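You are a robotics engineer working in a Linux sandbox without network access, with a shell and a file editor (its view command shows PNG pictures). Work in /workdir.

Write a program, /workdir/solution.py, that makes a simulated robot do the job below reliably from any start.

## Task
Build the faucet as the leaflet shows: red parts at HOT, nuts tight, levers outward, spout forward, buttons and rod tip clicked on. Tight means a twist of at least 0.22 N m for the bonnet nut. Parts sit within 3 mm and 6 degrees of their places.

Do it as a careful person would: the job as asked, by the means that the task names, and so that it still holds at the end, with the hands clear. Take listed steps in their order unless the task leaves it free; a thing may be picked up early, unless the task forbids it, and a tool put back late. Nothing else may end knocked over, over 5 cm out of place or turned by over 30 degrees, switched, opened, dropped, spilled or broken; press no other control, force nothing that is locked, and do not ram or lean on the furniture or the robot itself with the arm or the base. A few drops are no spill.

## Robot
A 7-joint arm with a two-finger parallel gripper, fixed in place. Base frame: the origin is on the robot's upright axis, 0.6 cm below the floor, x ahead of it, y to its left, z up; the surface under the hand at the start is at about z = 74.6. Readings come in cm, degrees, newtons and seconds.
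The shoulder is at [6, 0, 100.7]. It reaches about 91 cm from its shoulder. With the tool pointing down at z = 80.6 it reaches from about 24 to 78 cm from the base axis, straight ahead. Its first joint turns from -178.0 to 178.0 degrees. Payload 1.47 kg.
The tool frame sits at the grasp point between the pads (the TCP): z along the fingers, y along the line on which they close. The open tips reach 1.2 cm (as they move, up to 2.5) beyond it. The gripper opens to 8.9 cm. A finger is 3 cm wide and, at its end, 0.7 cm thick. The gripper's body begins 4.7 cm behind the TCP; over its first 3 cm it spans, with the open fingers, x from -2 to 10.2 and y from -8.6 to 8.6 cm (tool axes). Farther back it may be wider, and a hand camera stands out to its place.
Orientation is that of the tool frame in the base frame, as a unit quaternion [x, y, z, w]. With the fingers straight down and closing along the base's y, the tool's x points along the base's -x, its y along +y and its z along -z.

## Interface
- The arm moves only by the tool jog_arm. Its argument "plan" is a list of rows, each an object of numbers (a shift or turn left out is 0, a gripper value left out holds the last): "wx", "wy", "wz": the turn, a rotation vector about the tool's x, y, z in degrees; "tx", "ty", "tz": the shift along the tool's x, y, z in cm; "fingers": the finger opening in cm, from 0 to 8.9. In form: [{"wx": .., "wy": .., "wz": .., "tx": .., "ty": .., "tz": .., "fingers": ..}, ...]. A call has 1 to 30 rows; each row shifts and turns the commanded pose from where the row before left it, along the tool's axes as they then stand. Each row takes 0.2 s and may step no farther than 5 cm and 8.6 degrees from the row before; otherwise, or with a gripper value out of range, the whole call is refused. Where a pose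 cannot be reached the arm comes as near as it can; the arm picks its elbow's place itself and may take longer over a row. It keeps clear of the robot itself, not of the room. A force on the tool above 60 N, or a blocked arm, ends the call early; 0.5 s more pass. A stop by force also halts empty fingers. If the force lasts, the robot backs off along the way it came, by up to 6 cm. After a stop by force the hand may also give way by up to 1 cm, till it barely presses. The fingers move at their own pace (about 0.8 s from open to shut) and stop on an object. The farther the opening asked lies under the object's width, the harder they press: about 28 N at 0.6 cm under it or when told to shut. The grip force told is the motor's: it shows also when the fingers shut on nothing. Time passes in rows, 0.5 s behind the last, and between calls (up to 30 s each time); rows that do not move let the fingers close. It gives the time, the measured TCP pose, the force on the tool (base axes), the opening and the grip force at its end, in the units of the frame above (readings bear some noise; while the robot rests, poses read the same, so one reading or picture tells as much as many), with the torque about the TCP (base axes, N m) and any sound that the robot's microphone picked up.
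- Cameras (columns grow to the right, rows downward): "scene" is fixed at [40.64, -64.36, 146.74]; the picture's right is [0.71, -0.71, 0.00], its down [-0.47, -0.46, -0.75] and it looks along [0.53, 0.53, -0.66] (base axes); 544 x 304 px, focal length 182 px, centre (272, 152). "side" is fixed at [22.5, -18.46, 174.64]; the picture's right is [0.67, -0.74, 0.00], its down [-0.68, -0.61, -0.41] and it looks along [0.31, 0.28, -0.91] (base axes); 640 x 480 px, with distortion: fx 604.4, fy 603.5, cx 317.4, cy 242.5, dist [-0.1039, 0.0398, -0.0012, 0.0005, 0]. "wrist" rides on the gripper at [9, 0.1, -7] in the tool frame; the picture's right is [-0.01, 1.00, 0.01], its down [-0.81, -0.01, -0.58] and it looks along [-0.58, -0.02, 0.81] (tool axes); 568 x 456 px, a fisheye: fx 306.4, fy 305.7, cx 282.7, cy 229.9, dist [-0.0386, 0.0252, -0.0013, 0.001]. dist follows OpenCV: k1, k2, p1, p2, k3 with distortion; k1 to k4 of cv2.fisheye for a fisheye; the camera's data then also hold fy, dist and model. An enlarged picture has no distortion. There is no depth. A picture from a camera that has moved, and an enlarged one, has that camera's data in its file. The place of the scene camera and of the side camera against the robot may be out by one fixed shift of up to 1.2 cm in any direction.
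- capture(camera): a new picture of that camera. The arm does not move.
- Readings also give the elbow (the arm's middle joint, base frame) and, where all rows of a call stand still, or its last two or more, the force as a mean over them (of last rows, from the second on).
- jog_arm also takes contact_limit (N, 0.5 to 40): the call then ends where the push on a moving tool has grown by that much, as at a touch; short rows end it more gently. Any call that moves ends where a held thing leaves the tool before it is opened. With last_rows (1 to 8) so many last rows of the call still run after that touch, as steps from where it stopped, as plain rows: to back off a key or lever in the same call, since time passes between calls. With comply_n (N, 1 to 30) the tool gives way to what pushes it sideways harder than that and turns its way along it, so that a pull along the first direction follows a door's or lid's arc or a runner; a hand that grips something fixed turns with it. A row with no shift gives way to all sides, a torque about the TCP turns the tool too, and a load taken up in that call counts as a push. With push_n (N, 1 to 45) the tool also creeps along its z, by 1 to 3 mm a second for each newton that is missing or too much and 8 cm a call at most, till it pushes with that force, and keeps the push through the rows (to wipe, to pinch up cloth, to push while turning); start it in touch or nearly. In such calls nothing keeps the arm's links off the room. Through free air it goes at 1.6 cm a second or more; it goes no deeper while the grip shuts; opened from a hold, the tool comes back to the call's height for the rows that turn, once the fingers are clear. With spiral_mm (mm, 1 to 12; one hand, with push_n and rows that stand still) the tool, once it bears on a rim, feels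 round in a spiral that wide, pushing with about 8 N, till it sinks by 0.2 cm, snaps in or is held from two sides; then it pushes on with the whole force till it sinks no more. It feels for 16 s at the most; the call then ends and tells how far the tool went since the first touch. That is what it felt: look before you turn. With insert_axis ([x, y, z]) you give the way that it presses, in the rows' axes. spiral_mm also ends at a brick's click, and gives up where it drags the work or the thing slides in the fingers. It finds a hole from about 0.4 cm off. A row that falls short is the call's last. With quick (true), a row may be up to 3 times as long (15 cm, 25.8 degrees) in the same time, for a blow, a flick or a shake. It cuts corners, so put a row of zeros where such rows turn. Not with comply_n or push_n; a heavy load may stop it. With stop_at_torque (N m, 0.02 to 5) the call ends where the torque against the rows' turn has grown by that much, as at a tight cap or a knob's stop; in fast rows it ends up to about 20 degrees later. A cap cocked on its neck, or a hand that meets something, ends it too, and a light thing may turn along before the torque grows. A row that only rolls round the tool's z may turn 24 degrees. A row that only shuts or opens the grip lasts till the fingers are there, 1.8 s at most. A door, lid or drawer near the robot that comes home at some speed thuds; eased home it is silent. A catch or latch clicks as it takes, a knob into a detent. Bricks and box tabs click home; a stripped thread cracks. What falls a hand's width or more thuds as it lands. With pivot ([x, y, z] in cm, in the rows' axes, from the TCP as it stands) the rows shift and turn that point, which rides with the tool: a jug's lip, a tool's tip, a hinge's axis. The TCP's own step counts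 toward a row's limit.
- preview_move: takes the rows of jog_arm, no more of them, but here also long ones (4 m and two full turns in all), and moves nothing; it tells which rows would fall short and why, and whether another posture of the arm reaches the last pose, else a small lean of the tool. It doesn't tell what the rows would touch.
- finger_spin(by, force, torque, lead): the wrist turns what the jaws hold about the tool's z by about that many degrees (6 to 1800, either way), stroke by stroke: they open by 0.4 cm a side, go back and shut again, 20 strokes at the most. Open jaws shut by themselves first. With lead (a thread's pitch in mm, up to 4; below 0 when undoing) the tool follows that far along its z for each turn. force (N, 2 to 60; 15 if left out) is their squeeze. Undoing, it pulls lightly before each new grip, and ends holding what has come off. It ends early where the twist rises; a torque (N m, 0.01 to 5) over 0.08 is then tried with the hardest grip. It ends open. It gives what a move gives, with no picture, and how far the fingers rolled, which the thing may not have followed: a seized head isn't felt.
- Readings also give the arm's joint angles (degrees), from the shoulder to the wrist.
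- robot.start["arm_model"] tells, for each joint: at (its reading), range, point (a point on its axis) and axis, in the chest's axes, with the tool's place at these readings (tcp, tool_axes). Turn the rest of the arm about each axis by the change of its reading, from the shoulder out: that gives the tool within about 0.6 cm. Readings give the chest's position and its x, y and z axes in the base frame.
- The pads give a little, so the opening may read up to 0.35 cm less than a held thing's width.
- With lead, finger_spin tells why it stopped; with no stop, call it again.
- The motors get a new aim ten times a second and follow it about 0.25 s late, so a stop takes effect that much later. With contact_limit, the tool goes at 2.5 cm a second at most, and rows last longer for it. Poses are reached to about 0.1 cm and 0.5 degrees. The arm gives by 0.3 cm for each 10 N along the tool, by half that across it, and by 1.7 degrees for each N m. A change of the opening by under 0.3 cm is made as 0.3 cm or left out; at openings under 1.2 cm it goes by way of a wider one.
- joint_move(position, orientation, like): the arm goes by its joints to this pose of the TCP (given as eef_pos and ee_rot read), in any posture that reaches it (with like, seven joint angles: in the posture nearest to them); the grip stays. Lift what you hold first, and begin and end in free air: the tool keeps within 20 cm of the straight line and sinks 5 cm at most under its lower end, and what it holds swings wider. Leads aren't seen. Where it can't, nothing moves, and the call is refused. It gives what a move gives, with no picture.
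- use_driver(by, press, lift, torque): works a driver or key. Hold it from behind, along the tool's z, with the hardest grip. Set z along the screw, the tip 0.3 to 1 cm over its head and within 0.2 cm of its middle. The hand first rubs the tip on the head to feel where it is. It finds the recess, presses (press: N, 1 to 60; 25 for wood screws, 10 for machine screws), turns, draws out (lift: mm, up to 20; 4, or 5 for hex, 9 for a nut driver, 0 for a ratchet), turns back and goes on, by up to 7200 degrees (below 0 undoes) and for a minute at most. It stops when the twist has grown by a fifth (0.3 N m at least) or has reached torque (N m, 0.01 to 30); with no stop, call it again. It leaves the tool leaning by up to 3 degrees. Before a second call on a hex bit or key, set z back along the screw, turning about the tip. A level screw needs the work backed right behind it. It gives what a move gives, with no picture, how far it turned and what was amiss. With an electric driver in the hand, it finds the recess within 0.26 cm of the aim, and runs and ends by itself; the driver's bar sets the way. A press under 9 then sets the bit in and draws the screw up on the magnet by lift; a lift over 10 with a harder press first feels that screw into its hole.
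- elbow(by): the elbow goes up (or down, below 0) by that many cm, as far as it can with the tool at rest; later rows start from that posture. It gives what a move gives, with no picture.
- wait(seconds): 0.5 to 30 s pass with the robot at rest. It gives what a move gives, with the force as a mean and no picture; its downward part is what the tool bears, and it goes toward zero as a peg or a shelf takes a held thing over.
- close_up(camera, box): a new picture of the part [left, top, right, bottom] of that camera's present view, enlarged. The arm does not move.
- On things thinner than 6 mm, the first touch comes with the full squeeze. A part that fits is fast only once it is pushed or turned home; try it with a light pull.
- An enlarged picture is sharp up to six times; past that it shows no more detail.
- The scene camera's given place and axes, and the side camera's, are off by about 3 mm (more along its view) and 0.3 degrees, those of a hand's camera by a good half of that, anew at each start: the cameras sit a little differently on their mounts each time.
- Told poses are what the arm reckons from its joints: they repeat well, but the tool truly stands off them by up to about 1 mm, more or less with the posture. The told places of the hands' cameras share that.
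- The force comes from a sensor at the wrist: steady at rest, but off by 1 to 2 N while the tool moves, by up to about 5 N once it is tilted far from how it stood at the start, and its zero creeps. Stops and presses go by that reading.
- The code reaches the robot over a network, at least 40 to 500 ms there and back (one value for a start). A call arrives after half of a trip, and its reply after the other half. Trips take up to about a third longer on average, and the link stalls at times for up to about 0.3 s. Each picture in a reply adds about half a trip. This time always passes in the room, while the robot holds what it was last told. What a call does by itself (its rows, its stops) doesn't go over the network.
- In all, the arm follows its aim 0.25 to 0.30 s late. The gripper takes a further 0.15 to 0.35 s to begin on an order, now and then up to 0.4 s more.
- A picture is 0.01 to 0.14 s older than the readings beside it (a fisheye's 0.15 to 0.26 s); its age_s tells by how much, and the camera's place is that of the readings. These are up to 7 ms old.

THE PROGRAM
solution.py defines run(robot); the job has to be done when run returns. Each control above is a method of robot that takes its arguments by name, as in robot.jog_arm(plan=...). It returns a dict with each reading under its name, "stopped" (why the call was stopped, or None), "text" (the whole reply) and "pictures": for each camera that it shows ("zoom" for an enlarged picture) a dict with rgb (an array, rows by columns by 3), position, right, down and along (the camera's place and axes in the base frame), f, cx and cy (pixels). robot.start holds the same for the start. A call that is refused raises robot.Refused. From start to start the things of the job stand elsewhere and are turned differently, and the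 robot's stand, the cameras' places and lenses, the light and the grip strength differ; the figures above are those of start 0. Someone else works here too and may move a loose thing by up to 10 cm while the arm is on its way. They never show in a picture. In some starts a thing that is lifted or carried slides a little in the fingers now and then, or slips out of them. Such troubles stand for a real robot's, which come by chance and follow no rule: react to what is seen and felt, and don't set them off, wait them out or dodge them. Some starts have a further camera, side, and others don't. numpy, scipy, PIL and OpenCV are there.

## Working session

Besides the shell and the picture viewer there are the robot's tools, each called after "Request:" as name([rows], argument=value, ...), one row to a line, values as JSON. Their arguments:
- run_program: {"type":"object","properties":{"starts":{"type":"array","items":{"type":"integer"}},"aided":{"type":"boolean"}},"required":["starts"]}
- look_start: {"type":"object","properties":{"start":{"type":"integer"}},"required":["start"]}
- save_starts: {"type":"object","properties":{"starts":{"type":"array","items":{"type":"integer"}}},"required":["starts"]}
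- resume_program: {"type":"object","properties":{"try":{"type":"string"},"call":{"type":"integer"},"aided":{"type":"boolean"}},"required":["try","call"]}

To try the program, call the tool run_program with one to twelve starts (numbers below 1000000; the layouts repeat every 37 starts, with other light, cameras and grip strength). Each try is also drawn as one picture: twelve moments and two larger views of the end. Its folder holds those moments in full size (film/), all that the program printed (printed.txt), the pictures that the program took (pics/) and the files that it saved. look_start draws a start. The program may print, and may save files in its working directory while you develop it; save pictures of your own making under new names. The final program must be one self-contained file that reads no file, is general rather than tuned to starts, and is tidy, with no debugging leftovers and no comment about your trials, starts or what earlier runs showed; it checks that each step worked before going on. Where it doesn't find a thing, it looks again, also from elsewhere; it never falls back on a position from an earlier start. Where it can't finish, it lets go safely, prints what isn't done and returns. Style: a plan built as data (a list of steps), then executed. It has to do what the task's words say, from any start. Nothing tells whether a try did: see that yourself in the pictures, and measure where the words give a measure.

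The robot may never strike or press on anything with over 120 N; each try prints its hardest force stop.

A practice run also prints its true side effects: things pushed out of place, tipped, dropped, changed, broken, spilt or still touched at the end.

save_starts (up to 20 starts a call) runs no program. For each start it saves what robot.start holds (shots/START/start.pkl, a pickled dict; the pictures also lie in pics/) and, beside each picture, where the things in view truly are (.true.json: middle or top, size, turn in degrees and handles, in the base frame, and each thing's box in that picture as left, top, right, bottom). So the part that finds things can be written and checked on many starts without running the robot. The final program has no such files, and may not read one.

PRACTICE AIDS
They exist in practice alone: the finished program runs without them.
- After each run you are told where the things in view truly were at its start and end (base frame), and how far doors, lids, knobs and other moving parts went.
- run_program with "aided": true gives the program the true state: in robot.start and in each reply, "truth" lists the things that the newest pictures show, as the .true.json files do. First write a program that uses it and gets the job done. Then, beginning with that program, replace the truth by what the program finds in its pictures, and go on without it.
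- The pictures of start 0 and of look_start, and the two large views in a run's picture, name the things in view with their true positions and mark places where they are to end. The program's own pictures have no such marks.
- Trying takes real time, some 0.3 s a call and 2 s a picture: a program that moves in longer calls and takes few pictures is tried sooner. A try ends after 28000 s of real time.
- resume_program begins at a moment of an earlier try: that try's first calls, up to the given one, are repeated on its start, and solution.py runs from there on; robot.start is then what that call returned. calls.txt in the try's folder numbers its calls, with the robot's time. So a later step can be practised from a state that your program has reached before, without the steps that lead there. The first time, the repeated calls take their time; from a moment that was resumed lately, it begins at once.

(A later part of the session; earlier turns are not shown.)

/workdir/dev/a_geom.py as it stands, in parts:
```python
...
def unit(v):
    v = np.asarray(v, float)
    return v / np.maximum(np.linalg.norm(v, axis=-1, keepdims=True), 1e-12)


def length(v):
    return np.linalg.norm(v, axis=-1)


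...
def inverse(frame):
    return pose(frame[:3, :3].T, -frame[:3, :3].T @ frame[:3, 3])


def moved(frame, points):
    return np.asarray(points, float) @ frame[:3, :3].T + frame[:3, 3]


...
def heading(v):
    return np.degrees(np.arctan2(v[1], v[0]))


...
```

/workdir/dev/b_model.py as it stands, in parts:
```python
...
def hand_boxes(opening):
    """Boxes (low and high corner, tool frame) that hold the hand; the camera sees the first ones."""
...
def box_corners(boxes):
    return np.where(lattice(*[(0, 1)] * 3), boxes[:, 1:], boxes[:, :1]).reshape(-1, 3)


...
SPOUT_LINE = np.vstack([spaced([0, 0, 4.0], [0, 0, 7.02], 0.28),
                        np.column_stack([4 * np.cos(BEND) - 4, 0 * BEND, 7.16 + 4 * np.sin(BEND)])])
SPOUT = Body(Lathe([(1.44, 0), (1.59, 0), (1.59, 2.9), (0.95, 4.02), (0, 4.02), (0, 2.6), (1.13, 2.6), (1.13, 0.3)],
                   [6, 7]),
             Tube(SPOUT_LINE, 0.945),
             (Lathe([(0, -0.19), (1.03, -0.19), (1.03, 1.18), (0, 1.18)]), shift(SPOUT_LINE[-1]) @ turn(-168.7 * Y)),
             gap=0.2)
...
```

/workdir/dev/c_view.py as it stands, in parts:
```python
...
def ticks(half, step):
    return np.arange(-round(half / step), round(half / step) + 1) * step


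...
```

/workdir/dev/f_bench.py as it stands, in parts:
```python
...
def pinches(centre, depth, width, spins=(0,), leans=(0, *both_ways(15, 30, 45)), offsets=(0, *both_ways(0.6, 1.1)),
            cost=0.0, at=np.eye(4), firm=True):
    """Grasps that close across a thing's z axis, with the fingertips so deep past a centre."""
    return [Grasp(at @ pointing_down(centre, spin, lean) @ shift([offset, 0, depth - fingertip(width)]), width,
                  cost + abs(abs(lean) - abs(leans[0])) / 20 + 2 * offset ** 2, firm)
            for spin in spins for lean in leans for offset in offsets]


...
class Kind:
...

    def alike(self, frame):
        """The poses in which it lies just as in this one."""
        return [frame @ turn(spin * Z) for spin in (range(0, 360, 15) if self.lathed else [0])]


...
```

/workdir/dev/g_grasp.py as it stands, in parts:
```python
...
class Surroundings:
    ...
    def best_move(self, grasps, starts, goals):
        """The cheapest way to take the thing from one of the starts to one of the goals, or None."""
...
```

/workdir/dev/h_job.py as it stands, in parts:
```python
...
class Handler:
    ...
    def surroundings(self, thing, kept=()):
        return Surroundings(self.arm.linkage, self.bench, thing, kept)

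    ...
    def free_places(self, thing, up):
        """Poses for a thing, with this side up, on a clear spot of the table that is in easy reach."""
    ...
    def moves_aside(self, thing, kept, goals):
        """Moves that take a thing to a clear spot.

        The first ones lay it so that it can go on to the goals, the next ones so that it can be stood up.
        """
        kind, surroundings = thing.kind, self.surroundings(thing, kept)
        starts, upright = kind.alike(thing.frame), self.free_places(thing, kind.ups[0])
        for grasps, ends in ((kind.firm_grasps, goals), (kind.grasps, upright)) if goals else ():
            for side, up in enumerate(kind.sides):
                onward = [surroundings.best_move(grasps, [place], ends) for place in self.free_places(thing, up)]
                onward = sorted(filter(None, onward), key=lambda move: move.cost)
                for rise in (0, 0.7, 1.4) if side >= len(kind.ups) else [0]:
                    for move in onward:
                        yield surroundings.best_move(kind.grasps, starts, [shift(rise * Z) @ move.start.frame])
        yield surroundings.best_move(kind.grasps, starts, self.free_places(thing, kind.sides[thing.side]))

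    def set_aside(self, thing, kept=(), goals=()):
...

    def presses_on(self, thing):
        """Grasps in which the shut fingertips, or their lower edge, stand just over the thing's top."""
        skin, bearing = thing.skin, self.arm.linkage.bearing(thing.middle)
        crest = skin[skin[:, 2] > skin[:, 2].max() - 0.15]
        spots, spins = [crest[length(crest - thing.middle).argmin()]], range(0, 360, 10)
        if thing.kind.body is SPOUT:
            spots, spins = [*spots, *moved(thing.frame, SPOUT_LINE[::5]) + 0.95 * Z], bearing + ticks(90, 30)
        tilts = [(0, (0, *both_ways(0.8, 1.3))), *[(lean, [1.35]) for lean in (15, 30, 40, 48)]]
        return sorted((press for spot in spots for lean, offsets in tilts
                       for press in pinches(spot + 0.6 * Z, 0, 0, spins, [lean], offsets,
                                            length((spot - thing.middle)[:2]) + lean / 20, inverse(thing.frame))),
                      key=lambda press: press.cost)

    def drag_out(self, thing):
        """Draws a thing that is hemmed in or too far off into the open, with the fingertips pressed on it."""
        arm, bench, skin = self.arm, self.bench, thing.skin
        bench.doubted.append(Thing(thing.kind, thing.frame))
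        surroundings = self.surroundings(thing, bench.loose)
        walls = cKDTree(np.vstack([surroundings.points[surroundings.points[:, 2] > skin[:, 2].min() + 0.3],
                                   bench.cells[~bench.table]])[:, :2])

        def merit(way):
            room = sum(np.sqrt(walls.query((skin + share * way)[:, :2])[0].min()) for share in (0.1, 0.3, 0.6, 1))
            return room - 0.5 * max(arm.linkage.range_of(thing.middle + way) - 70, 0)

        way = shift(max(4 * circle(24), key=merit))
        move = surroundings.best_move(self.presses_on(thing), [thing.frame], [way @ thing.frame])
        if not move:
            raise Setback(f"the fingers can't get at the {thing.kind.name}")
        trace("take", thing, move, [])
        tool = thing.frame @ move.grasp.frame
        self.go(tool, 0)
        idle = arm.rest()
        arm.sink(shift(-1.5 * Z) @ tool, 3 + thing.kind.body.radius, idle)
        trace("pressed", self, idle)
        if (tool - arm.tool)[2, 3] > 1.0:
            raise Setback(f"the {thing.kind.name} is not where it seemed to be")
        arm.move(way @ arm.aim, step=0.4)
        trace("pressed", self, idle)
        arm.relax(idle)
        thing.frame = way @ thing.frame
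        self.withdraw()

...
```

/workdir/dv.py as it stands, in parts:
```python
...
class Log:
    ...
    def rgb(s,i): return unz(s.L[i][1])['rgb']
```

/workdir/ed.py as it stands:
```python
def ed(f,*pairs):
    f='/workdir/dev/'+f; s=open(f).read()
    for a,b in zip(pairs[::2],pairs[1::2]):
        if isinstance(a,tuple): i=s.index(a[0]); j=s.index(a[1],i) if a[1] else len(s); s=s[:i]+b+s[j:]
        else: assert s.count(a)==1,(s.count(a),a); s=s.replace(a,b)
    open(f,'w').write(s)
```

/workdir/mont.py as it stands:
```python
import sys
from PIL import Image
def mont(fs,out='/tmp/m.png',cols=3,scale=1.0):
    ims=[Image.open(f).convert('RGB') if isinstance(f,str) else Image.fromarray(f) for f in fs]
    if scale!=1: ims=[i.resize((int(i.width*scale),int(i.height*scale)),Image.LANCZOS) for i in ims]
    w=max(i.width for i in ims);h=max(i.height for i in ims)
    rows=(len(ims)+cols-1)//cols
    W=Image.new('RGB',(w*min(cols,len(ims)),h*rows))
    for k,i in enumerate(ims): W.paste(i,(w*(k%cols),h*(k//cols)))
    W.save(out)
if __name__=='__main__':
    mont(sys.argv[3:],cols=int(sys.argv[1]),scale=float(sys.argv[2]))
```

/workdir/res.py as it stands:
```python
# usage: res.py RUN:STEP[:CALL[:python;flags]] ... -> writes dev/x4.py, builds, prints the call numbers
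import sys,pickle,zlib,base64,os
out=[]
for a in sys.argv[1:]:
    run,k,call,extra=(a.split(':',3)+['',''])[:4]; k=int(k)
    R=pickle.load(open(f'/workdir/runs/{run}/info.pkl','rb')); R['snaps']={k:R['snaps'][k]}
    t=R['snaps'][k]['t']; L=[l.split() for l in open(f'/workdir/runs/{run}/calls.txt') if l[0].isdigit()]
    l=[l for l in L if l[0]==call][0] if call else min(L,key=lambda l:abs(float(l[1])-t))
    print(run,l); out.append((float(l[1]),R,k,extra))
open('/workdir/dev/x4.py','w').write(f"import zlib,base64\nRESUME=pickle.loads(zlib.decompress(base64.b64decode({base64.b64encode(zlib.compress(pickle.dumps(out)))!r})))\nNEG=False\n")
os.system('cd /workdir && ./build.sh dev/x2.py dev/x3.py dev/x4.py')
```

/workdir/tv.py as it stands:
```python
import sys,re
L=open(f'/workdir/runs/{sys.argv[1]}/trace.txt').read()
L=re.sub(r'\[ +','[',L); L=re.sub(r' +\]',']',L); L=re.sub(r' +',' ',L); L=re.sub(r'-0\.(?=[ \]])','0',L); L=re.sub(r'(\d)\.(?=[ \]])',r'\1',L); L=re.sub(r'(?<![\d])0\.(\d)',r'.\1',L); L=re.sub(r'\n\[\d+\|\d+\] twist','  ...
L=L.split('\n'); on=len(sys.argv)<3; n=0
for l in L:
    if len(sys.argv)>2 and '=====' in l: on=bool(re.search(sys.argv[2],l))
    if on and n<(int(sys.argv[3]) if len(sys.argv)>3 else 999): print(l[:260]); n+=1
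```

```bash
cd /workdir && python3 tv.py 029_start79 | cut -c1-170; python3 tv.py 031_start45 | cut -c1-170 | head -8; python3 tv.py 030_start77 | cut -c1-170 | head -30; python3 tv.py 027_start77 'lift rod' | cut -c1-170
```

```text
[0|1] ===== 11 spout 1210.4 1 1
[2|11] take spout sc.39 s0 @[22.8 -50 -1.7] cost 9.9+.5+.5 lean80 to[13 -49 -1] []
[2|22] pressed tip z-.47 F[-3 0 12] clicks0 bend[.05 .2 1.22]
[2|23] pressed tip z-1.66 F[0 0 0] clicks0 bend[-.07 -.06 .03]
[6|41] take spout sc.40 s0 @[22.9 -50.4 -1.7] cost 9.5+.5+.5 lean100 to[13 -49 -1] []
[6|53] pressed tip z-.46 F[-3 0 11] clicks0 bend[.19 .17 1.48]
[6|54] pressed tip z-1.90 F[-1 0 0] clicks0 bend[.03 0 .04]
[10|72] take spout sc.40 s0 @[23.2 -50.7 -1.7] cost 9.5+.5+.5 lean98 to[13 -50 -1] []
[10|85] pressed tip z-.52 F[3 2 12] clicks0 bend[.48 .18 1.65]
[10|86] pressed tip z-1.44 F[-2 2 7] clicks0 bend[.05 .38 .73]
[14|107] take spout sc.36 s1 @[15.5 -42 -1.7] cost 5.7+.4+1.1 lean123 to[-4 -56 -1] []
[15|113] sighted spout d[.03 .04 -.03] .62 
[16|119] sighted spout d[0 .03 .01] .69 
[17|135] hold kept[-.22 -.1 -.14][-.5 -.5 1.1] .62 slid[-.22 -.08 -.04][-.3 .2 .7] .52
[19|153] take spout sc.39 s1 @[-9 -50.6 -1.8] cost 1.3+.3+3.3 lean52 to[0 0 3] []
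[20|159] sighted spout d[.04 -.06 .11] .50 
[21|163] sighted spout d[-.04 .01 0] .45 
[22|195] hold kept[-.02 .09 .05][-.4 -.8 1] .42 slid[-.02 .09 .03][-.2 -1 1.2] .43
[23|197] host posts d[-.09 .08 0] .56
[23|214] sunk left .05 at[.06 .14 2.75] F[-1 -2 15]
[25|228] inspect d[-.17 .02 -.12][-.2 -.7 1] .57 col1.00
[25|230] PRINT done

[0|1] ===== 9 rod tip 987.0 1 1
[2|9] take rod tip sc.49 s0 @[6.8 -1.4 -2.1] cost 2.4+3.5+.4 lean0 to[3 0 6] []
[3|15] sighted rod tip d[.01 -.05 0] .94 
[4|19] sighted rod tip d[.04 .02 0] .93 
[5|30] hold kept[-.04 0 .01][.1 -.3 0] .68 slid[-.09 -.01 .05][.1 -.6 0] .71
[6|32] host rod d[0 0 0] .83
[6|40] sunk left .01 at[2.69 -.03 6.36] F[0 0 7]
[8|54] inspect d[.01 -.02 .1][.1 -.2 0] .75 col1.00
[0|1] ===== 9 rod tip 1132.5 1 1
[2|10] take rod tip sc.48 s0 @[.1 23.8 -2.1] cost .0+.0+.4 lean0 to[3 0 6] []
[3|16] sighted rod tip d[-.02 -.05 0] .95 
[4|21] sighted rod tip d[-.02 0 0] .92 
[5|36] hold kept[-.06 -.01 .01][0 -.5 0] .61 slid[-.07 -.01 .01][0 -.6 0] .61
[6|38] host rod d[0 0 0] .29
[6|47] sunk left -.62 at[2.64 .19 5.73] F[0 0 0]
[8|58] inspect d[.02 .14 .47][0 -.2 0] .16 col1.00
[8|58] inspect d[.27 -.6 -.07][15.4 1 -.1] .24 col1.00
[8|58] search rod tip
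[11|76] joint_move was refused: it found no way there; nothing moved
[26|143] search rod tip
[29|158] search rod tip
[31|168] take spout sc.44 s0 @[-.3 44.1 -1.7] cost .0+.1+.2 lean90 to[-4 -34 -1] []
[32|174] sighted spout d[-.02 -.03 -.06] .66 
[33|178] sighted spout d[.02 -.03 0] .70 
[34|204] hold kept[.01 .11 -.03][-.1 -.2 -1.7] .63 slid[.02 .09 -.34][.1 -2.1 -1.5] .59
[37|228] search rod tip
[39|236] take handle sc.59 s0 @[9.9 20.3 .2] cost .0+.6+.4 lean0 to[-5 34 -3] []
[40|242] sighted handle d[.02 -.06 0] .67 
[41|245] sighted handle d[-.01 -.01 -.01] .69 
[42|255] hold kept[.01 0 0][0 -.2 -.1] .76 slid[0 0 .01][0 -.2 -.1] .76
[45|277] search rod tip
[47|286] take handle sc.56 s0 @[15.8 .3 .2] cost .0+.7+.4 lean0 to[14 -40 -3] []
[48|292] sighted handle d[0 .02 0] .67 
[49|295] sighted handle d[.01 .02 0] .68 
[50|315] hold kept[.01 0 .01][0 -.1 -.1] .73 slid[0 0 .01][0 -.1 -.1] .73
[53|338] search rod tip
[61|381] joint_move was refused: it found no way there; nothing moved
[71|425] search rod tip
[90|664] ===== 8 lift rod 883.8 1024 78
[92|673] take rod sc.57 s0 @[10.3 -15.7 1.8] cost .0+.0+.0 lean0 to[3 0 0] []
[93|678] sighted rod d[-.01 0 0] .91 
[94|681] sighted rod d[-.01 -.01 0] .89 
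[94|683] ! jog_arm stopped in row 4: the held thing left the tool; the commande [-.3 -.2 .5] w .0 before [-.38 -.07 .94] [.03 .01 -.01] at [10 -16 9]
[94|683] PRINT lift rod: the part slipped out of the fingers
[99|708] take rod sc.49 s1 @[2.4 -19 -2.7] cost 5.7+14.3+3.0 lean90 to[3 0 0] ['spout']
[101|716] take spout sc.34 s0 @[4.5 -27.9 -1.3] cost .0+.8+.2 lean90 to[-5 -43 -1] []
[102|722] sighted spout d[-.04 0 -.07] .49 
[103|728] sighted spout d[-.01 -.01 .01] .64 
[103|730] ! jog_arm stopped in row 4: the held thing left the tool; the commande [-.7 -.3 .6] w .0 before [-.34 -.01 .5] [.02 -.08 .01] at [5 -24 3]
[103|730] PRINT lift rod: the part slipped out of the fingers
[108|755] take rod sc.49 s1 @[2.5 -19 -2.7] cost 8.6+12.0+2.4 lean75 to[3 0 0] ['spout']
[110|763] take spout sc.34 s0 @[4.3 -27.7 -1.4] cost .0+.9+.2 lean90 to[-7 41 -1] []
[111|769] sighted spout d[-.04 -.01 .05] .50 
[112|775] sighted spout d[.01 0 -.02] .63 
[113|796] hold kept[.03 .12 .03][.3 .2 -1.7] .69 slid[.11 .05 -.47][.3 -3.6 -1] .51
[115|814] take rod sc.51 s1 @[2.5 -19 -2.7] cost 8.6+.0+2.4 lean75 to[3 0 0] []
[116|821] sighted rod d[-.02 -.06 0] .70 
[117|824] sighted rod d[-.03 .01 0] .70 
[118|848] hold kept[.03 -.01 .02][.1 .2 0] .70 slid[.02 -.01 .03][.1 .2 0] .70
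[119|850] host posts d[.02 -.03 0] .68
[119|862] sunk left -.07 at[2.64 .02 -.07] F[-1 0 12]
[121|877] inspect d[0 0 0][.3 0 0] .65 col1.00
```

View /workdir/runs/030_start77/film.png

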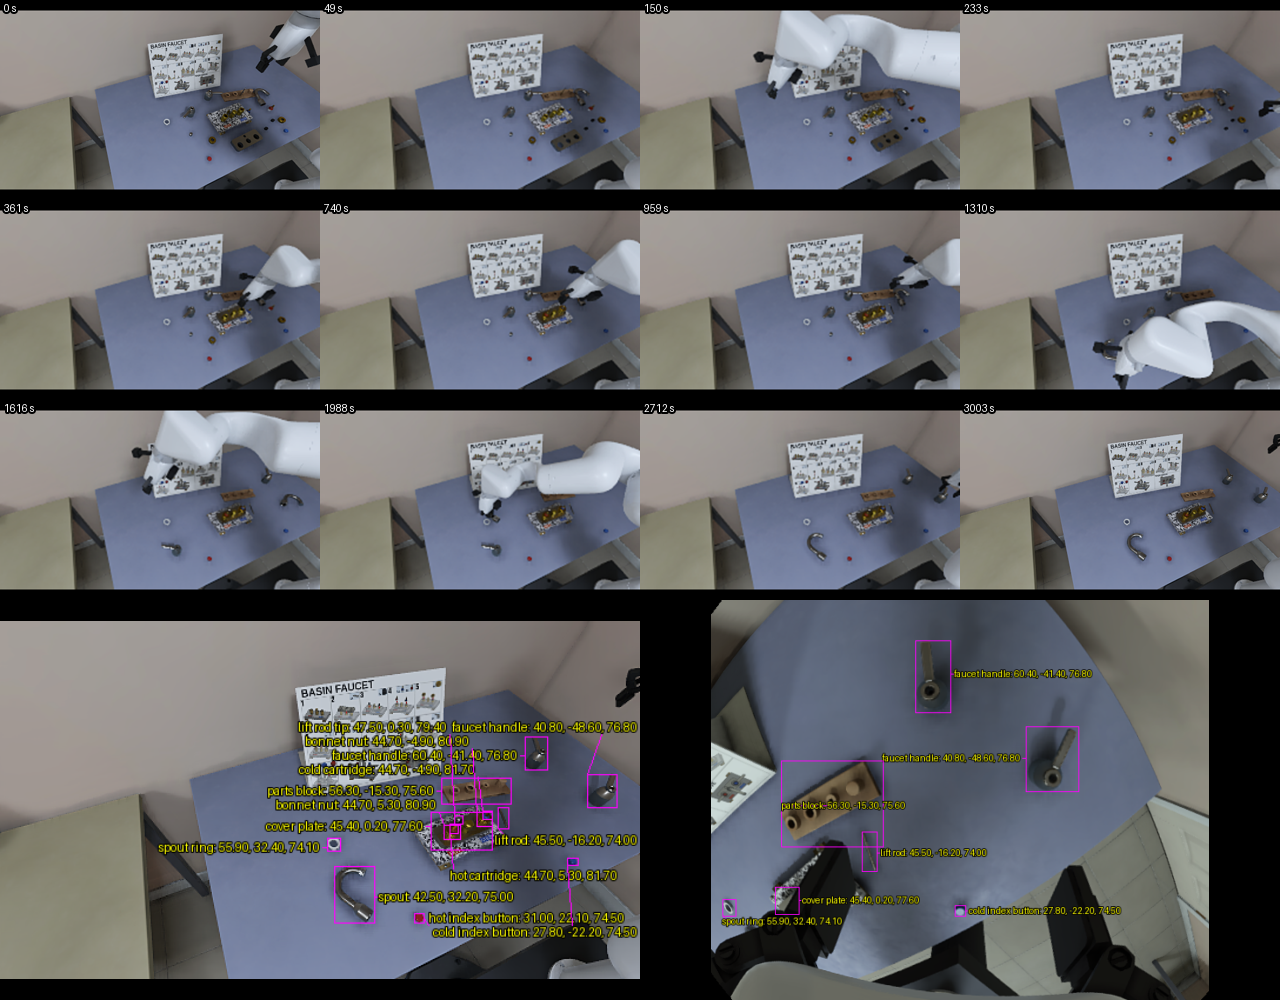

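```bash
cd /workdir && python3 - <<'E'
from ed import ed
ed('h_job.py',
('''    def presses_on(self, thing):''','''    def drag_out'''),
'''    def presses_on(self, thing, way):
        """Grasps that have the shut fingertips just over a thing's top, or over the far slope of a tube."""
        skin, middle = thing.skin, thing.middle
        crest = skin[skin[:, 2] > skin[:, 2].max() - 0.15]
        spots, costs, spins = [crest[length(crest - middle).argmin()]], [0], range(0, 360, 10)
        if thing.kind.body is SPOUT:
            spots = moved(thing.frame, SPOUT_LINE[3::4]) + 0.75 * Z - 0.6 * unit(way)
            costs = length(spots - middle) + 8 * np.abs(unit(np.gradient(spots, axis=0)) @ unit(way))
            spins = heading(-way) + ticks(40, 20)
        tilts = [(0, (1.3, 0.8, 0, -0.8, -1.3))] * (len(spots) == 1) + [(lean, [1.35]) for lean in (15, 30, 40, 48)]
        presses = [press for spot, cost in zip(spots, costs) for lean, offsets in tilts for press in
                   pinches(spot + 0.7 * Z, 0, 0, spins, [lean], offsets, cost + lean / 20, inverse(thing.frame))]
        return sorted(presses, key=lambda press: press.cost)

''',
'''self.presses_on(thing)''','''self.presses_on(thing, way[:3, 3])''',
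'''        if (tool - arm.tool)[2, 3] > 1.0:
''','''        if moved(arm.tool, box_corners(hand_boxes(0)))[:, 2].min() < skin[:, 2].min() + 0.35:
''',
'''        yield surroundings.best_move(kind.grasps, starts, self.free_places(thing, kind.sides[thing.side]))
''','''        for spins in (starts, kind.alike(thing.frame, 4)):
            yield surroundings.best_move(kind.grasps, spins, self.free_places(thing, kind.sides[thing.side]))
''')
ed('f_bench.py','''    def alike(self, frame):''','''    def alike(self, frame, step=15):''','''range(0, 360, 15) if self.lathed''','''range(0, 360, step) if self.lathed''')
E
./py res.py 027_start79:11::LAST=12 '027_start77:8::LAST=10;PULL=True'
```

```text
027_start79 ['907', '1209.3', 's', 'jog_arm']
027_start77 ['661', '883.8', 's', 'jog_arm']
```

Request:
resume_program(try="027_start79", call=907)

```text
start 79: the program ran to its end; ended at 1396 s after 154 calls; force stops 0; side effects: none; picture: runs/032_start79/film.png
truly, at the start (base frame, cm): cover plate middle [18.2, 36.7, 75.6], turned -77.0 degrees; valve seat middle [44.3, 26.3, 75.4], turned 65.0 degrees; hot cartridge middle [42.1, 52.7, 77.0], turned 129.0 degrees; faucet handle middle [6.9, 62.6, 77.8], turned -127.0 degrees; valve seat middle [36.7, 54.7, 75.4], turned -144.0 degrees; cold cartridge middle [44.5, 8.8, 77.0], turned -161.0 degrees; faucet handle middle [24.0, 65.9, 77.8], turned 115.0 degrees; spout ring middle [27.4, 31.3, 75.1], turned -89.0 degrees; spout middle [89.4, 28.4, 76.0], turned -87.0 degrees; lift rod middle [59.2, 25.2, 79.5], turned -4.0 degrees; bonnet nut middle [25.9, 51.8, 75.5], turned -97.0 degrees; hot index button middle [45.2, 16.0, 75.5], turned -20.0 degrees; bonnet nut middle [11.8, 51.1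, 75.5], turned 17.0 degrees; cold index button middle [11.9, 75.6, 75.5], turned -128.0 degrees; lift rod tip middle [45.7, 32.8, 75.6], turned 61.0 degrees; parts block middle [60.7, 27.4, 76.5], turned -77.0 degrees
truly, at the end (base frame, cm): cover plate middle [36.7, 42.7, 78.6], turned -39.0 degrees; hot cartridge middle [32.3, 45.5, 82.7], turned 135.0 degrees; faucet handle middle [6.9, 62.6, 77.8], turned -127.0 degrees; cold cartridge middle [40.2, 39.0, 82.7], turned -124.0 degrees; faucet handle middle [24.0, 65.9, 77.8], turned 115.0 degrees; spout ring middle [36.3, 42.2, 79.9], turned -128.0 degrees; spout middle [33.7, 39.0, 86.4], turned -39.0 degrees; lift rod middle [37.9, 44.2, 81.3], turned 16.0 degrees; bonnet nut middle [32.3, 45.4, 81.9], turned -132.0 degrees; hot index button middle [45.2, 16.0, 75.5], turned -20.0 degrees; bonnet nut middle [40.2, 39.0, 81.9], turned -70.0 degrees; cold index button middle [11.9, 75.6, 75.5], turned -128.0 degrees; lift rod tip middle [37.9, 44.2, 84.8], turned 62.0 degrees; parts block middle [60.7, 27.4, 76.5], turned -77.0 degrees; leaflet middle [56.6, 65.0, 87.6], turned -46.0 degrees
done
```

Request:
resume_program(try="027_start77", call=661)

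```text
start 77: the program ran to its end; ended at 1673 s after 736 calls; force stops 0; side effects: none; picture: runs/033_start77/film.png
truly, at the start (base frame, cm): cover plate middle [31.5, 0.1, 74.6], turned -88.0 degrees; valve seat middle [35.0, -21.0, 74.4], turned 82.0 degrees; hot cartridge middle [40.9, -25.1, 76.1], turned 81.0 degrees; faucet handle middle [54.5, 20.6, 76.8], turned 115.0 degrees; valve seat middle [32.7, -13.9, 74.4], turned -13.0 degrees; cold cartridge middle [44.0, -11.5, 76.1], turned -100.0 degrees; faucet handle middle [60.5, 0.5, 76.8], turned -116.0 degrees; spout ring middle [55.9, 32.4, 74.1], turned 15.0 degrees; spout middle [49.5, -27.8, 75.3], turned 74.0 degrees; lift rod middle [55.0, -15.5, 78.5], turned -129.0 degrees; bonnet nut middle [33.3, -25.6, 74.5], turned -8.0 degrees; hot index button middle [31.0, 22.1, 74.5], turned -103.0 degrees; bonnet nut middle [38.0, 15.8, 74.5], turned -107.0 degrees; cold index button middle [27.8, -22.2, 74.5], turned -167.0 degrees; lift rod tip middle [44.7, 24.0, 74.6], turned 93.0 degrees; parts block middle [56.3, -15.3, 75.6], turned -101.0 degrees
truly, at the end (base frame, cm): cover plate middle [45.4, 0.2, 77.6], turned -90.0 degrees; valve seat middle [44.8, -4.9, 78.6], turned 155.0 degrees; hot cartridge middle [44.7, 5.3, 81.7], turned 115.0 degrees; faucet handle middle [54.5, 20.6, 76.8], turned 115.0 degrees; valve seat middle [44.7, 5.3, 78.6], turned 5.0 degrees; cold cartridge middle [44.7, -4.9, 81.7], turned -10.0 degrees; faucet handle middle [41.5, 39.8, 76.8], turned 61.0 degrees; spout ring middle [55.9, 32.4, 74.1], turned 15.0 degrees; spout middle [49.5, -27.8, 75.3], turned 74.0 degrees; lift rod middle [47.3, 0.2, 80.3], turned -165.0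 degrees; bonnet nut middle [44.7, -4.9, 80.9], turned 6.0 degrees; hot index button middle [31.0, 22.1, 74.5], turned -103.0 degrees; bonnet nut middle [44.7, 5.3, 80.9], turned -91.0 degrees; cold index button middle [27.8, -22.2, 74.5], turned -167.0 degrees; lift rod tip middle [47.3, 0.2, 83.8], turned 93.0 degrees; parts block middle [56.3, -15.3, 75.6], turned -101.0 degrees
lift rod: the rod is no longer where it was
lift rod: the rod is no longer where it was
done
```

```bash
cd /workdir && python3 tv.py 032_start79 | cut -c1-170 | grep -E "take|press"; python3 tv.py 033_start77 | cut -c1-170
```

```text
[2|11] take spout sc.40 s0 @[22.8 -50 -1.7] cost 9.2+.7+.7 lean94 to[13 -49 -1] []
[2|25] pressed tip z-1.16 F[4 1 11] clicks0 bend[.45 .11 1.5]
[2|26] pressed tip z-2.61 F[2 1 2] clicks0 bend[.02 .02 .05]
[6|45] take spout sc.37 s0 @[17.9 -46.2 -1.6] cost 8.5+.3+.6 lean113 to[-6 -56 -1] []
[11|88] take spout sc.39 s0 @[-3.4 -49.7 -1.8] cost 1.3+.5+3.1 lean52 to[0 0 3] []
[0|1] ===== 8 lift rod 877.2 1 1
[2|10] take rod sc.55 s0 @[10.3 -15.7 1.8] cost .0+.0+.0 lean0 to[3 0 0] []
[3|15] sighted rod d[-.04 -.02 0] .91 
[4|18] sighted rod d[-.04 .02 0] .89 
[5|35] hold kept[-.06 .07 0][-.3 -.2 0] .41 slid[-2.34 .01 .39][-.2 -21.8 0] .55
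[6|37] host posts d[-.04 -.01 0] .54
[6|49] sunk left -.05 at[2.6 -.02 -.05] F[-3 0 9]
[8|61] inspect d[0 0 0][-3 .2 -.1] .08 col1.00
[8|61] inspect d[0 0 0][-3 .2 -.1] .08 col1.00
[8|61] search rod
[11|79] joint_move was refused: it found no way there; nothing moved
[26|146] search rod
[35|187] take rod sc.45 s0 @[16 -10.2 .6] cost .0+.0+.0 lean0 to[3 0 0] []
[36|192] sighted rod d[.08 .01 0] .04 
[36|192] PRINT lift rod: the rod is no longer where it was
[41|217] inspect d[0 0 0][-3.1 .1 0] .08 col1.00
[41|217] inspect d[0 0 0][-3.1 .1 0] .08 col1.00
[43|226] take rod sc.47 s1 @[20.2 .1 -2.7] cost 8.6+12.3+.0 lean75 to[-1 40 -3] ['handle', 'handle']
[45|234] take handle sc.55 s0 @[15.8 .3 .2] cost .0+.7+.4 lean0 to[-4 38 -3] []
[46|240] sighted handle d[.02 0 0] .67 
[47|243] sighted handle d[-.01 .04 0] .70 
[48|258] hold kept[0 .04 0][0 .2 .2] .09 slid[.12 .03 1.41][0 2.8 -.8] .37
[54|290] take rod sc.43 s0 @[15.6 -12.3 .6] cost .0+.0+.0 lean0 to[3 0 0] []
[55|295] sighted rod d[.06 .06 0] .07 
[55|295] PRINT lift rod: the rod is no longer where it was
[60|320] inspect d[0 0 0][-3.1 .1 -.1] .09 col1.00
[60|320] inspect d[0 0 0][-3.1 .1 -.1] .09 col1.00
[62|329] take rod sc.49 s1 @[20.2 .2 -2.8] cost .0+.4+.1 lean90 to[13 1 -3] []
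[62|338] pressed tip z-2.43 F[-2 -1 9] clicks0 bend[.13 -.13 .61]
[62|339] pressed tip z-2.41 F[3 0 6] clicks0 bend[.36 -.03 .63]
[64|352] take rod sc.50 s1 @[16.7 .8 -2.7] cost 5.0+.0+.0 lean90 to[-5 -43 -3] []
[65|357] sighted rod d[.01 -.05 0] .67 
[66|360] sighted rod d[-.03 -.04 0] .43 
[67|375] hold kept[.02 -.04 0][0 0 0] .77 slid[-.65 .02 2.77][0 -22.4 0] .60
[69|391] take rod sc.53 s1 @[-7.1 -39.5 -2.7] cost 5.0+.0+.0 lean90 to[10 -48 -3] []
[70|396] sighted rod d[.01 -.05 0] .48 
[71|402] sighted rod d[.06 -.07 0] .55 
[72|419] hold kept[-.02 .01 0][0 0 0] .70 slid[-.78 .02 2.96][-.3 -24.6 .1] .61
[74|436] take rod sc.48 s1 @[7.2 -45.8 -2.8] cost 5.0+.0+.0 lean90 to[-6 -52 -3] []
[75|442] sighted rod d[-.02 0 0] .51 
[76|445] sighted rod d[-.01 0 0] .59 
[77|456] hold kept[0 .01 -.02][0 .2 0] .76 slid[-.64 .04 2.66][0 -21.6 0] .69
[79|472] take rod sc.53 s1 @[-7.5 -48.7 -2.6] cost 5.0+.0+.0 lean90 to[-6 -37 -3] []
[80|477] sighted rod d[.03 -.03 0] .51 
[81|483] sighted rod d[-.04 0 0] .56 
[82|497] hold kept[.01 -.02 .04][0 -.4 0] .80 slid[-.01 -.02 .09][0 .2 0] .82
[84|513] take rod sc.52 s1 @[-8 -33.9 -2.7] cost 5.0+.0+.0 lean90 to[-5 -53 -3] []
[85|518] sighted rod d[.02 -.05 0] .49 
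[86|521] sighted rod d[-.06 -.05 0] .54 
[87|536] hold kept[-.03 -.03 -.07][0 .6 0] .73 slid[-.79 -.01 3.03][.2 -24.5 -.1] .62
[89|552] take rod sc.50 s1 @[-7.2 -49.5 -2.7] cost 5.7+.0+3.0 lean90 to[3 0 0] []
[90|558] sighted rod d[.09 -.05 0] .76 
[91|562] sighted rod d[-.03 .03 0] .71 
[92|588] hold kept[-.01 -.01 .06][0 .5 0] .75 slid[-.02 -.01 .07][0 .4 0] .76
[93|590] host posts d[.02 0 0] .65
[93|601] sunk left -.03 at[2.61 .07 -.03] F[0 -1 10]
[95|617] inspect d[0 0 0][-.3 .3 0] .66 col1.00
[95|618] ===== 9 rod tip 1551.3 602 49
[97|627] take rod tip sc.49 s0 @[.1 23.8 -2.1] cost .0+.0+.4 lean0 to[3 0 6] []
[98|633] sighted rod tip d[-.03 -.05 0] .96 
[99|636] sighted rod tip d[.01 -.01 0] .92 
[100|651] hold kept[-.02 -.01 .01][0 -.3 0] .59 slid[-.04 -.01 .04][0 -.3 0] .61
[101|653] host rod d[0 0 0] .84
[101|663] sunk left -.17 at[2.83 -.06 6.18] F[0 0 7]
[103|676] inspect d[-.01 .02 .06][0 -.1 0] .70 col1.00
[103|676] click
[103|694] pressed tip z7.99 F[-3 -1 51] clicks0 bend[1.39 -.02 3.23]
[105|709] inspect d[.08 .03 .01][0 -.1 0] .65 col1.00
[106|719] pull 9.333007273156923 [-.15 .05 -.69]
[106|721] pull 9.483007273156915 [-.07 .04 -.49]
[106|723] pull 9.703007273156913 [-.13 .26 -.58]
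[106|725] pull 9.943007273156923 [-.24 -.32 -.34]
[106|727] pull 10.153007273156916 [-.61 -.09 -.85]
[106|729] pull 10.433007273156917 [-.02 .26 -.75]
[107|736] PRINT done
```

```bash
cd /workdir && grep -l "take rod sc.* s1" runs/*/trace.txt; ./py - <<'E'
from dv import *
L=Log('033_start77')
mont([L.rgb(i) for i in (3,4,105,106,89,90)],cols=3,scale=.9)
E
```

```text
runs/022_start3/trace.txt
runs/022_start5/trace.txt
runs/022_start6/trace.txt
runs/024_start6/trace.txt
runs/027_start77/trace.txt
runs/033_start77/trace.txt
```

View /tmp/m.png

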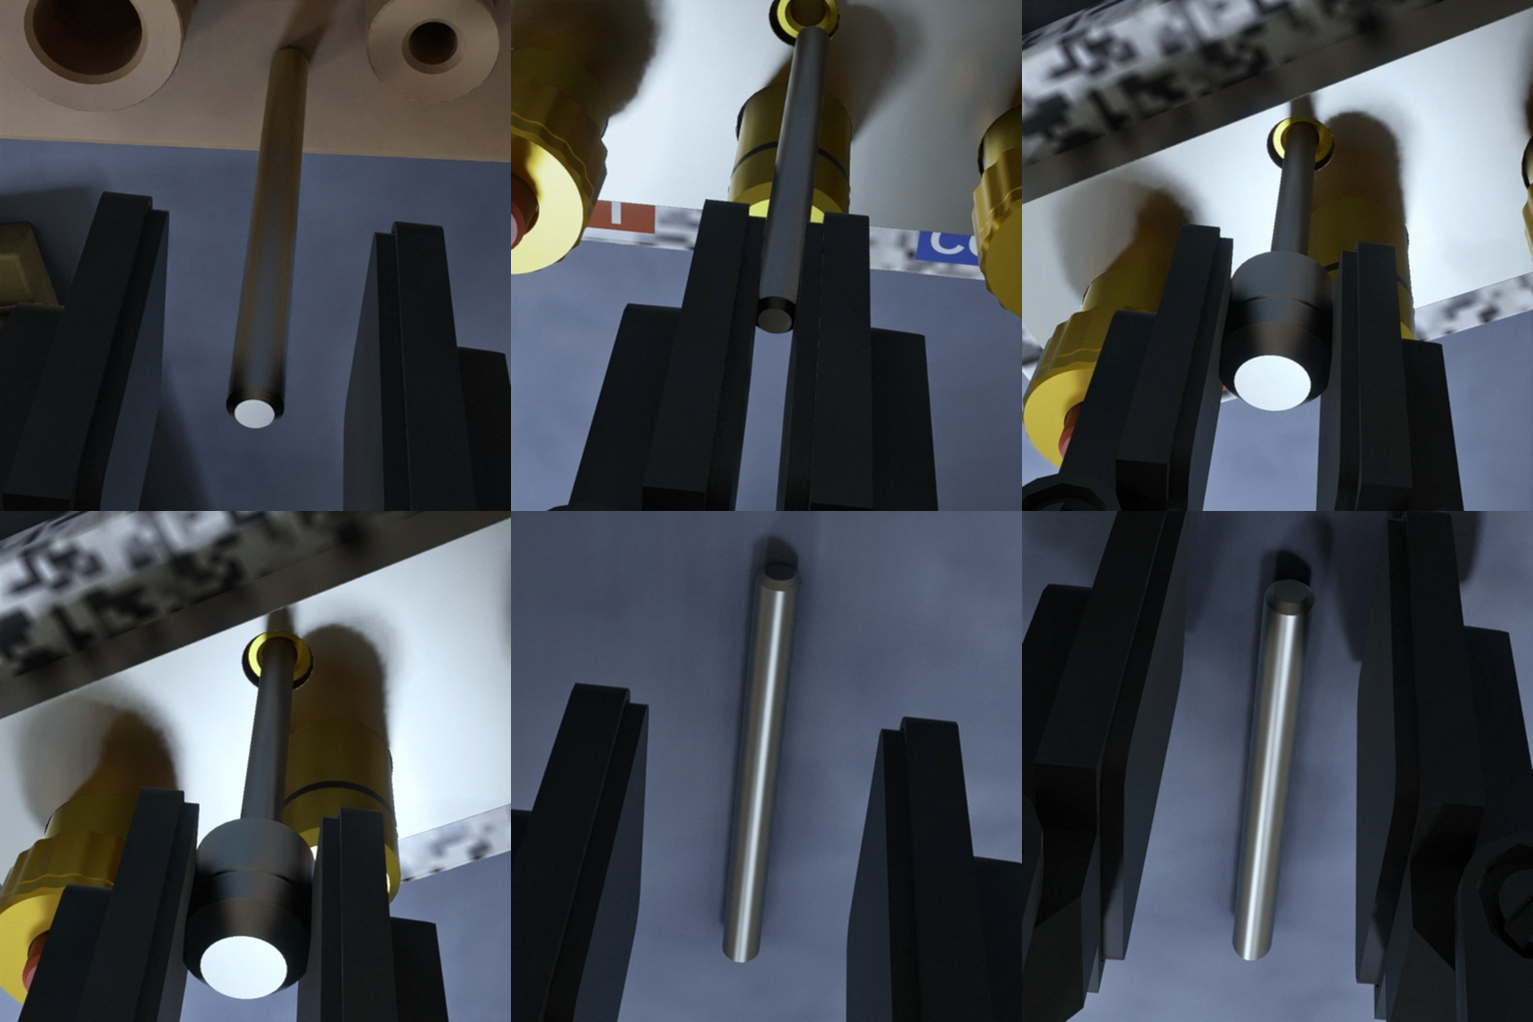

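```bash
cd /workdir && for r in 022_start3 022_start5 022_start6 024_start6; do echo "## $r"; python3 tv.py $r 'rod' | grep -E "=====|take rod|snap|sunk|pressed|PRINT" | cut -c1-130 | head -24; done; grep -o '"name": "lift rod"[^}]*}' shots/79/pics/000_scene.true.json
```

```text
## 022_start3
[128|827] ===== 8 lift rod 1080.8 1127 88
[132|844] take rod sc.48 s0 @[10.3 -15.6 1.8] cost .0+.0+.0 lean0 to[3 0 0] []
[134|858] PRINT lift rod: TEST DROP
[139|883] PRINT lift rod: the fingers can't get at the rod
[144|906] take rod sc.41 s1 @[8.3 -7.4 -2.6] cost 5.8+4.5+.6 lean75 to[3 0 0] []
[146|915] PRINT lift rod: the fingers missed the rod
[155|955] take rod sc.44 s1 @[15.5 -13.3 1] cost 2.2+1.1+.0 lean45 to[3 0 0] []
[157|966] PRINT lift rod: the fingers missed the rod
[164|1000] take rod sc.40 s1 @[13.6 -22.7 -2.4] cost 5.8+5.9+.6 lean75 to[3 0 0] []
[166|1012] PRINT lift rod: the fingers missed the rod
[171|1037] take rod sc.43 s1 @[8.4 -7.2 -2.7] cost 5.7+4.5+3.0 lean90 to[3 0 0] []
[172|1044] PRINT lift rod: the fingers met something on the way to the rod
[177|1070] take rod sc.44 s1 @[8.4 -7.2 -2.6] cost 5.7+4.7+3.0 lean90 to[3 0 0] []
[180|1087] PRINT lift rod: it has slid too far in the fingers
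[185|1119] take rod sc.44 s1 @[-9.2 32.6 -2.5] cost 5.7+1.9+3.0 lean90 to[3 0 0] []
[185|1119] PRINT lift rod: the arm can't get there
[192|1150] take rod sc.47 s1 @[-9.2 32.5 -2.4] cost 6.5+.0+.6 lean75 to[3 0 0] []
[196|1175] PRINT lift rod: the part slipped out of the fingers
[201|1202] ===== 9 rod tip 1536.4 1516 130
[205|1219] take rod tip sc.52 s0 @[0 23.8 -2.1] cost .0+.0+.3 lean0 to[3 0 6] []
[209|1247] sunk left -.04 at[2.74 .01 6.31] F[-1 0 8]
[211|1271] ! jog_arm snap [-.6 -.2 13.7] w .0
[211|1272] pressed tip z8.06 F[-1 0 18] clicks1
## 022_start5
[148|976] ===== 8 lift rod 1415.5 1365 89
[152|992] take rod sc.52 s0 @[1.5 -28.5 1.8] cost .0+.0+.0 lean0 to[3 0 0] []
[154|1008] PRINT lift rod: TEST DROP
[159|1033] PRINT lift rod: the fingers can't get at the rod
[164|1057] PRINT lift rod: the fingers can't get at the rod
[169|1081] PRINT lift rod: the fingers can't get at the rod
[174|1105] PRINT lift rod: the fingers can't get at the rod
[192|1182] PRINT lift rod: the fingers can't get at the rod
[199|1213] take rod sc.43 s0 @[4.5 -15.2 .6] cost .0+.0+.0 lean0 to[3 0 0] []
[200|1218] PRINT lift rod: the rod is no longer where it was
[238|1389] take rod sc.28 s1 @[5 -32.7 -1.7] cost 7.9+3.5+4.1 lean90 to[3 0 0] []
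[240|1403] PRINT lift rod: the fingers missed the rod
[247|1436] take rod sc.43 s0 @[4.5 -15.4 .6] cost .0+.0+.0 lean0 to[3 0 0] []
[248|1441] PRINT lift rod: the rod is no longer where it was
[264|1511] PRINT lift rod: the fingers can't get at the rod
[273|1550] take rod sc.33 s0 @[4.8 -13.7 .6] cost .0+.0+.0 lean0 to[3 0 0] []
[274|1555] PRINT lift rod: the rod is no longer where it was
[323|1772] take rod sc.49 s1 @[4.4 -15.9 -2.9] cost 8.6+.4+4.2 lean75 to[-7 -48 -3] []
[330|1820] take rod sc.43 s1 @[-7.4 -44.7 -2.5] cost 7.2+1.5+.6 lean60 to[3 0 0] []
[331|1826] PRINT lift rod: the fingers met something on the way to the rod
[340|1866] PRINT lift rod: the fingers can't get at the rod
[345|1889] take rod sc.43 s1 @[-7.5 -38.8 -2.8] cost 7.9+.4+4.1 lean90 to[3 0 0] []
[349|1922] sunk left -.06 at[2.59 .04 -.06] F[0 -1 8]
[349|1926] PRINT FAILED the lift rod could not be fitted
## 022_start6
[133|947] ===== 8 lift rod 1344.9 1363 83
[137|965] take rod sc.56 s0 @[16.6 -29.4 1.8] cost .8+.0+.4 lean15 to[3 0 0] []
[139|980] PRINT lift rod: TEST DROP
[144|1005] take rod sc.51 s1 @[13.5 -20.4 -2.5] cost 8.6+5.3+4.2 lean75 to[-7 -44 -3] []
[145|1012] PRINT lift rod: the fingers met something on the way to the rod
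[150|1037] take rod sc.48 s1 @[13.5 -20.4 -2.4] cost 5.8+1.0+4.4 lean75 to[3 0 0] []
[152|1051] PRINT lift rod: the arm was stopped (stopped in row 3: the force on the tool passed its limit at 60 N (the readings are
[157|1076] take rod sc.47 s1 @[13.5 -20.4 -2.3] cost 5.8+1.0+4.4 lean75 to[3 0 0] []
[159|1090] PRINT lift rod: the part slipped out of the fingers
[164|1115] PRINT lift rod: the fingers can't get at the rod
[169|1138] PRINT lift rod: the fingers can't get at the rod
[174|1162] PRINT lift rod: the fingers can't get at the rod
[181|1194] PRINT lift rod: the fingers can't get at the rod
[186|1218] PRINT lift rod: the fingers can't get at the rod
[191|1242] PRINT lift rod: the fingers can't get at the rod
[196|1266] PRINT lift rod: the fingers can't get at the rod
[201|1290] PRINT lift rod: the fingers can't get at the rod
[206|1314] PRINT lift rod: the fingers can't get at the rod
[211|1338] PRINT lift rod: the fingers can't get at the rod
[214|1353] PRINT FAILED the lift rod could not be fitted
## 024_start6
[0|1] ===== 8 lift rod 1385.8 1 1
[32|148] take rod sc.48 s1 @[13.4 -20.4 -2.8] cost .0+.1+.1 lean90 to[9 -15 -3] []
[32|158] pressed tip z-2.42 F[-2 1 10] clicks0
[32|159] pressed tip z-2.45 F[4 -2 8] clicks0
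[36|182] take rod sc.47 s1 @[11.2 -18.5 -2.8] cost 7.9+.1+15.7 lean90 to[3 0 0] ['handle']
[43|229] take rod sc.51 s1 @[11.2 -18.4 -2.8] cost 7.9+.1+3.7 lean90 to[3 0 0] []
[44|237] PRINT lift rod: the fingers met something on the way to the rod
[49|262] take rod sc.47 s1 @[11.2 -18.4 -2.8] cost 7.9+.4+3.7 lean90 to[3 0 0] []
[50|269] PRINT lift rod: the fingers met something on the way to the rod
[55|294] take rod sc.47 s1 @[11.2 -18.4 -2.8] cost 7.9+.4+3.7 lean90 to[3 0 0] []
[59|338] sunk left -.10 at[2.68 -.04 -.1] F[0 0 8]
[61|355] ===== 9 rod tip 1811.4 341 31
[63|364] take rod tip sc.62 s0 @[20.1 2 -2.1] cost 1.5+.0+.5 lean15 to[3 0 6] []
[67|402] sunk left -.05 at[2.61 -.05 6.3] F[0 0 7]
[69|428] ! jog_arm snap [-.7 -.2 24.1] w .0
[69|429] pressed tip z8.00 F[-1 -1 28] clicks1
[71|445] PRINT done
"name": "lift rod", "centre": [59.2, 25.2, 79.5], "size": [0.6, 0.6, 7.2], "yaw": -4.0, "tilt": 0, "foot_top_z": [75.9, 83.1]}
```

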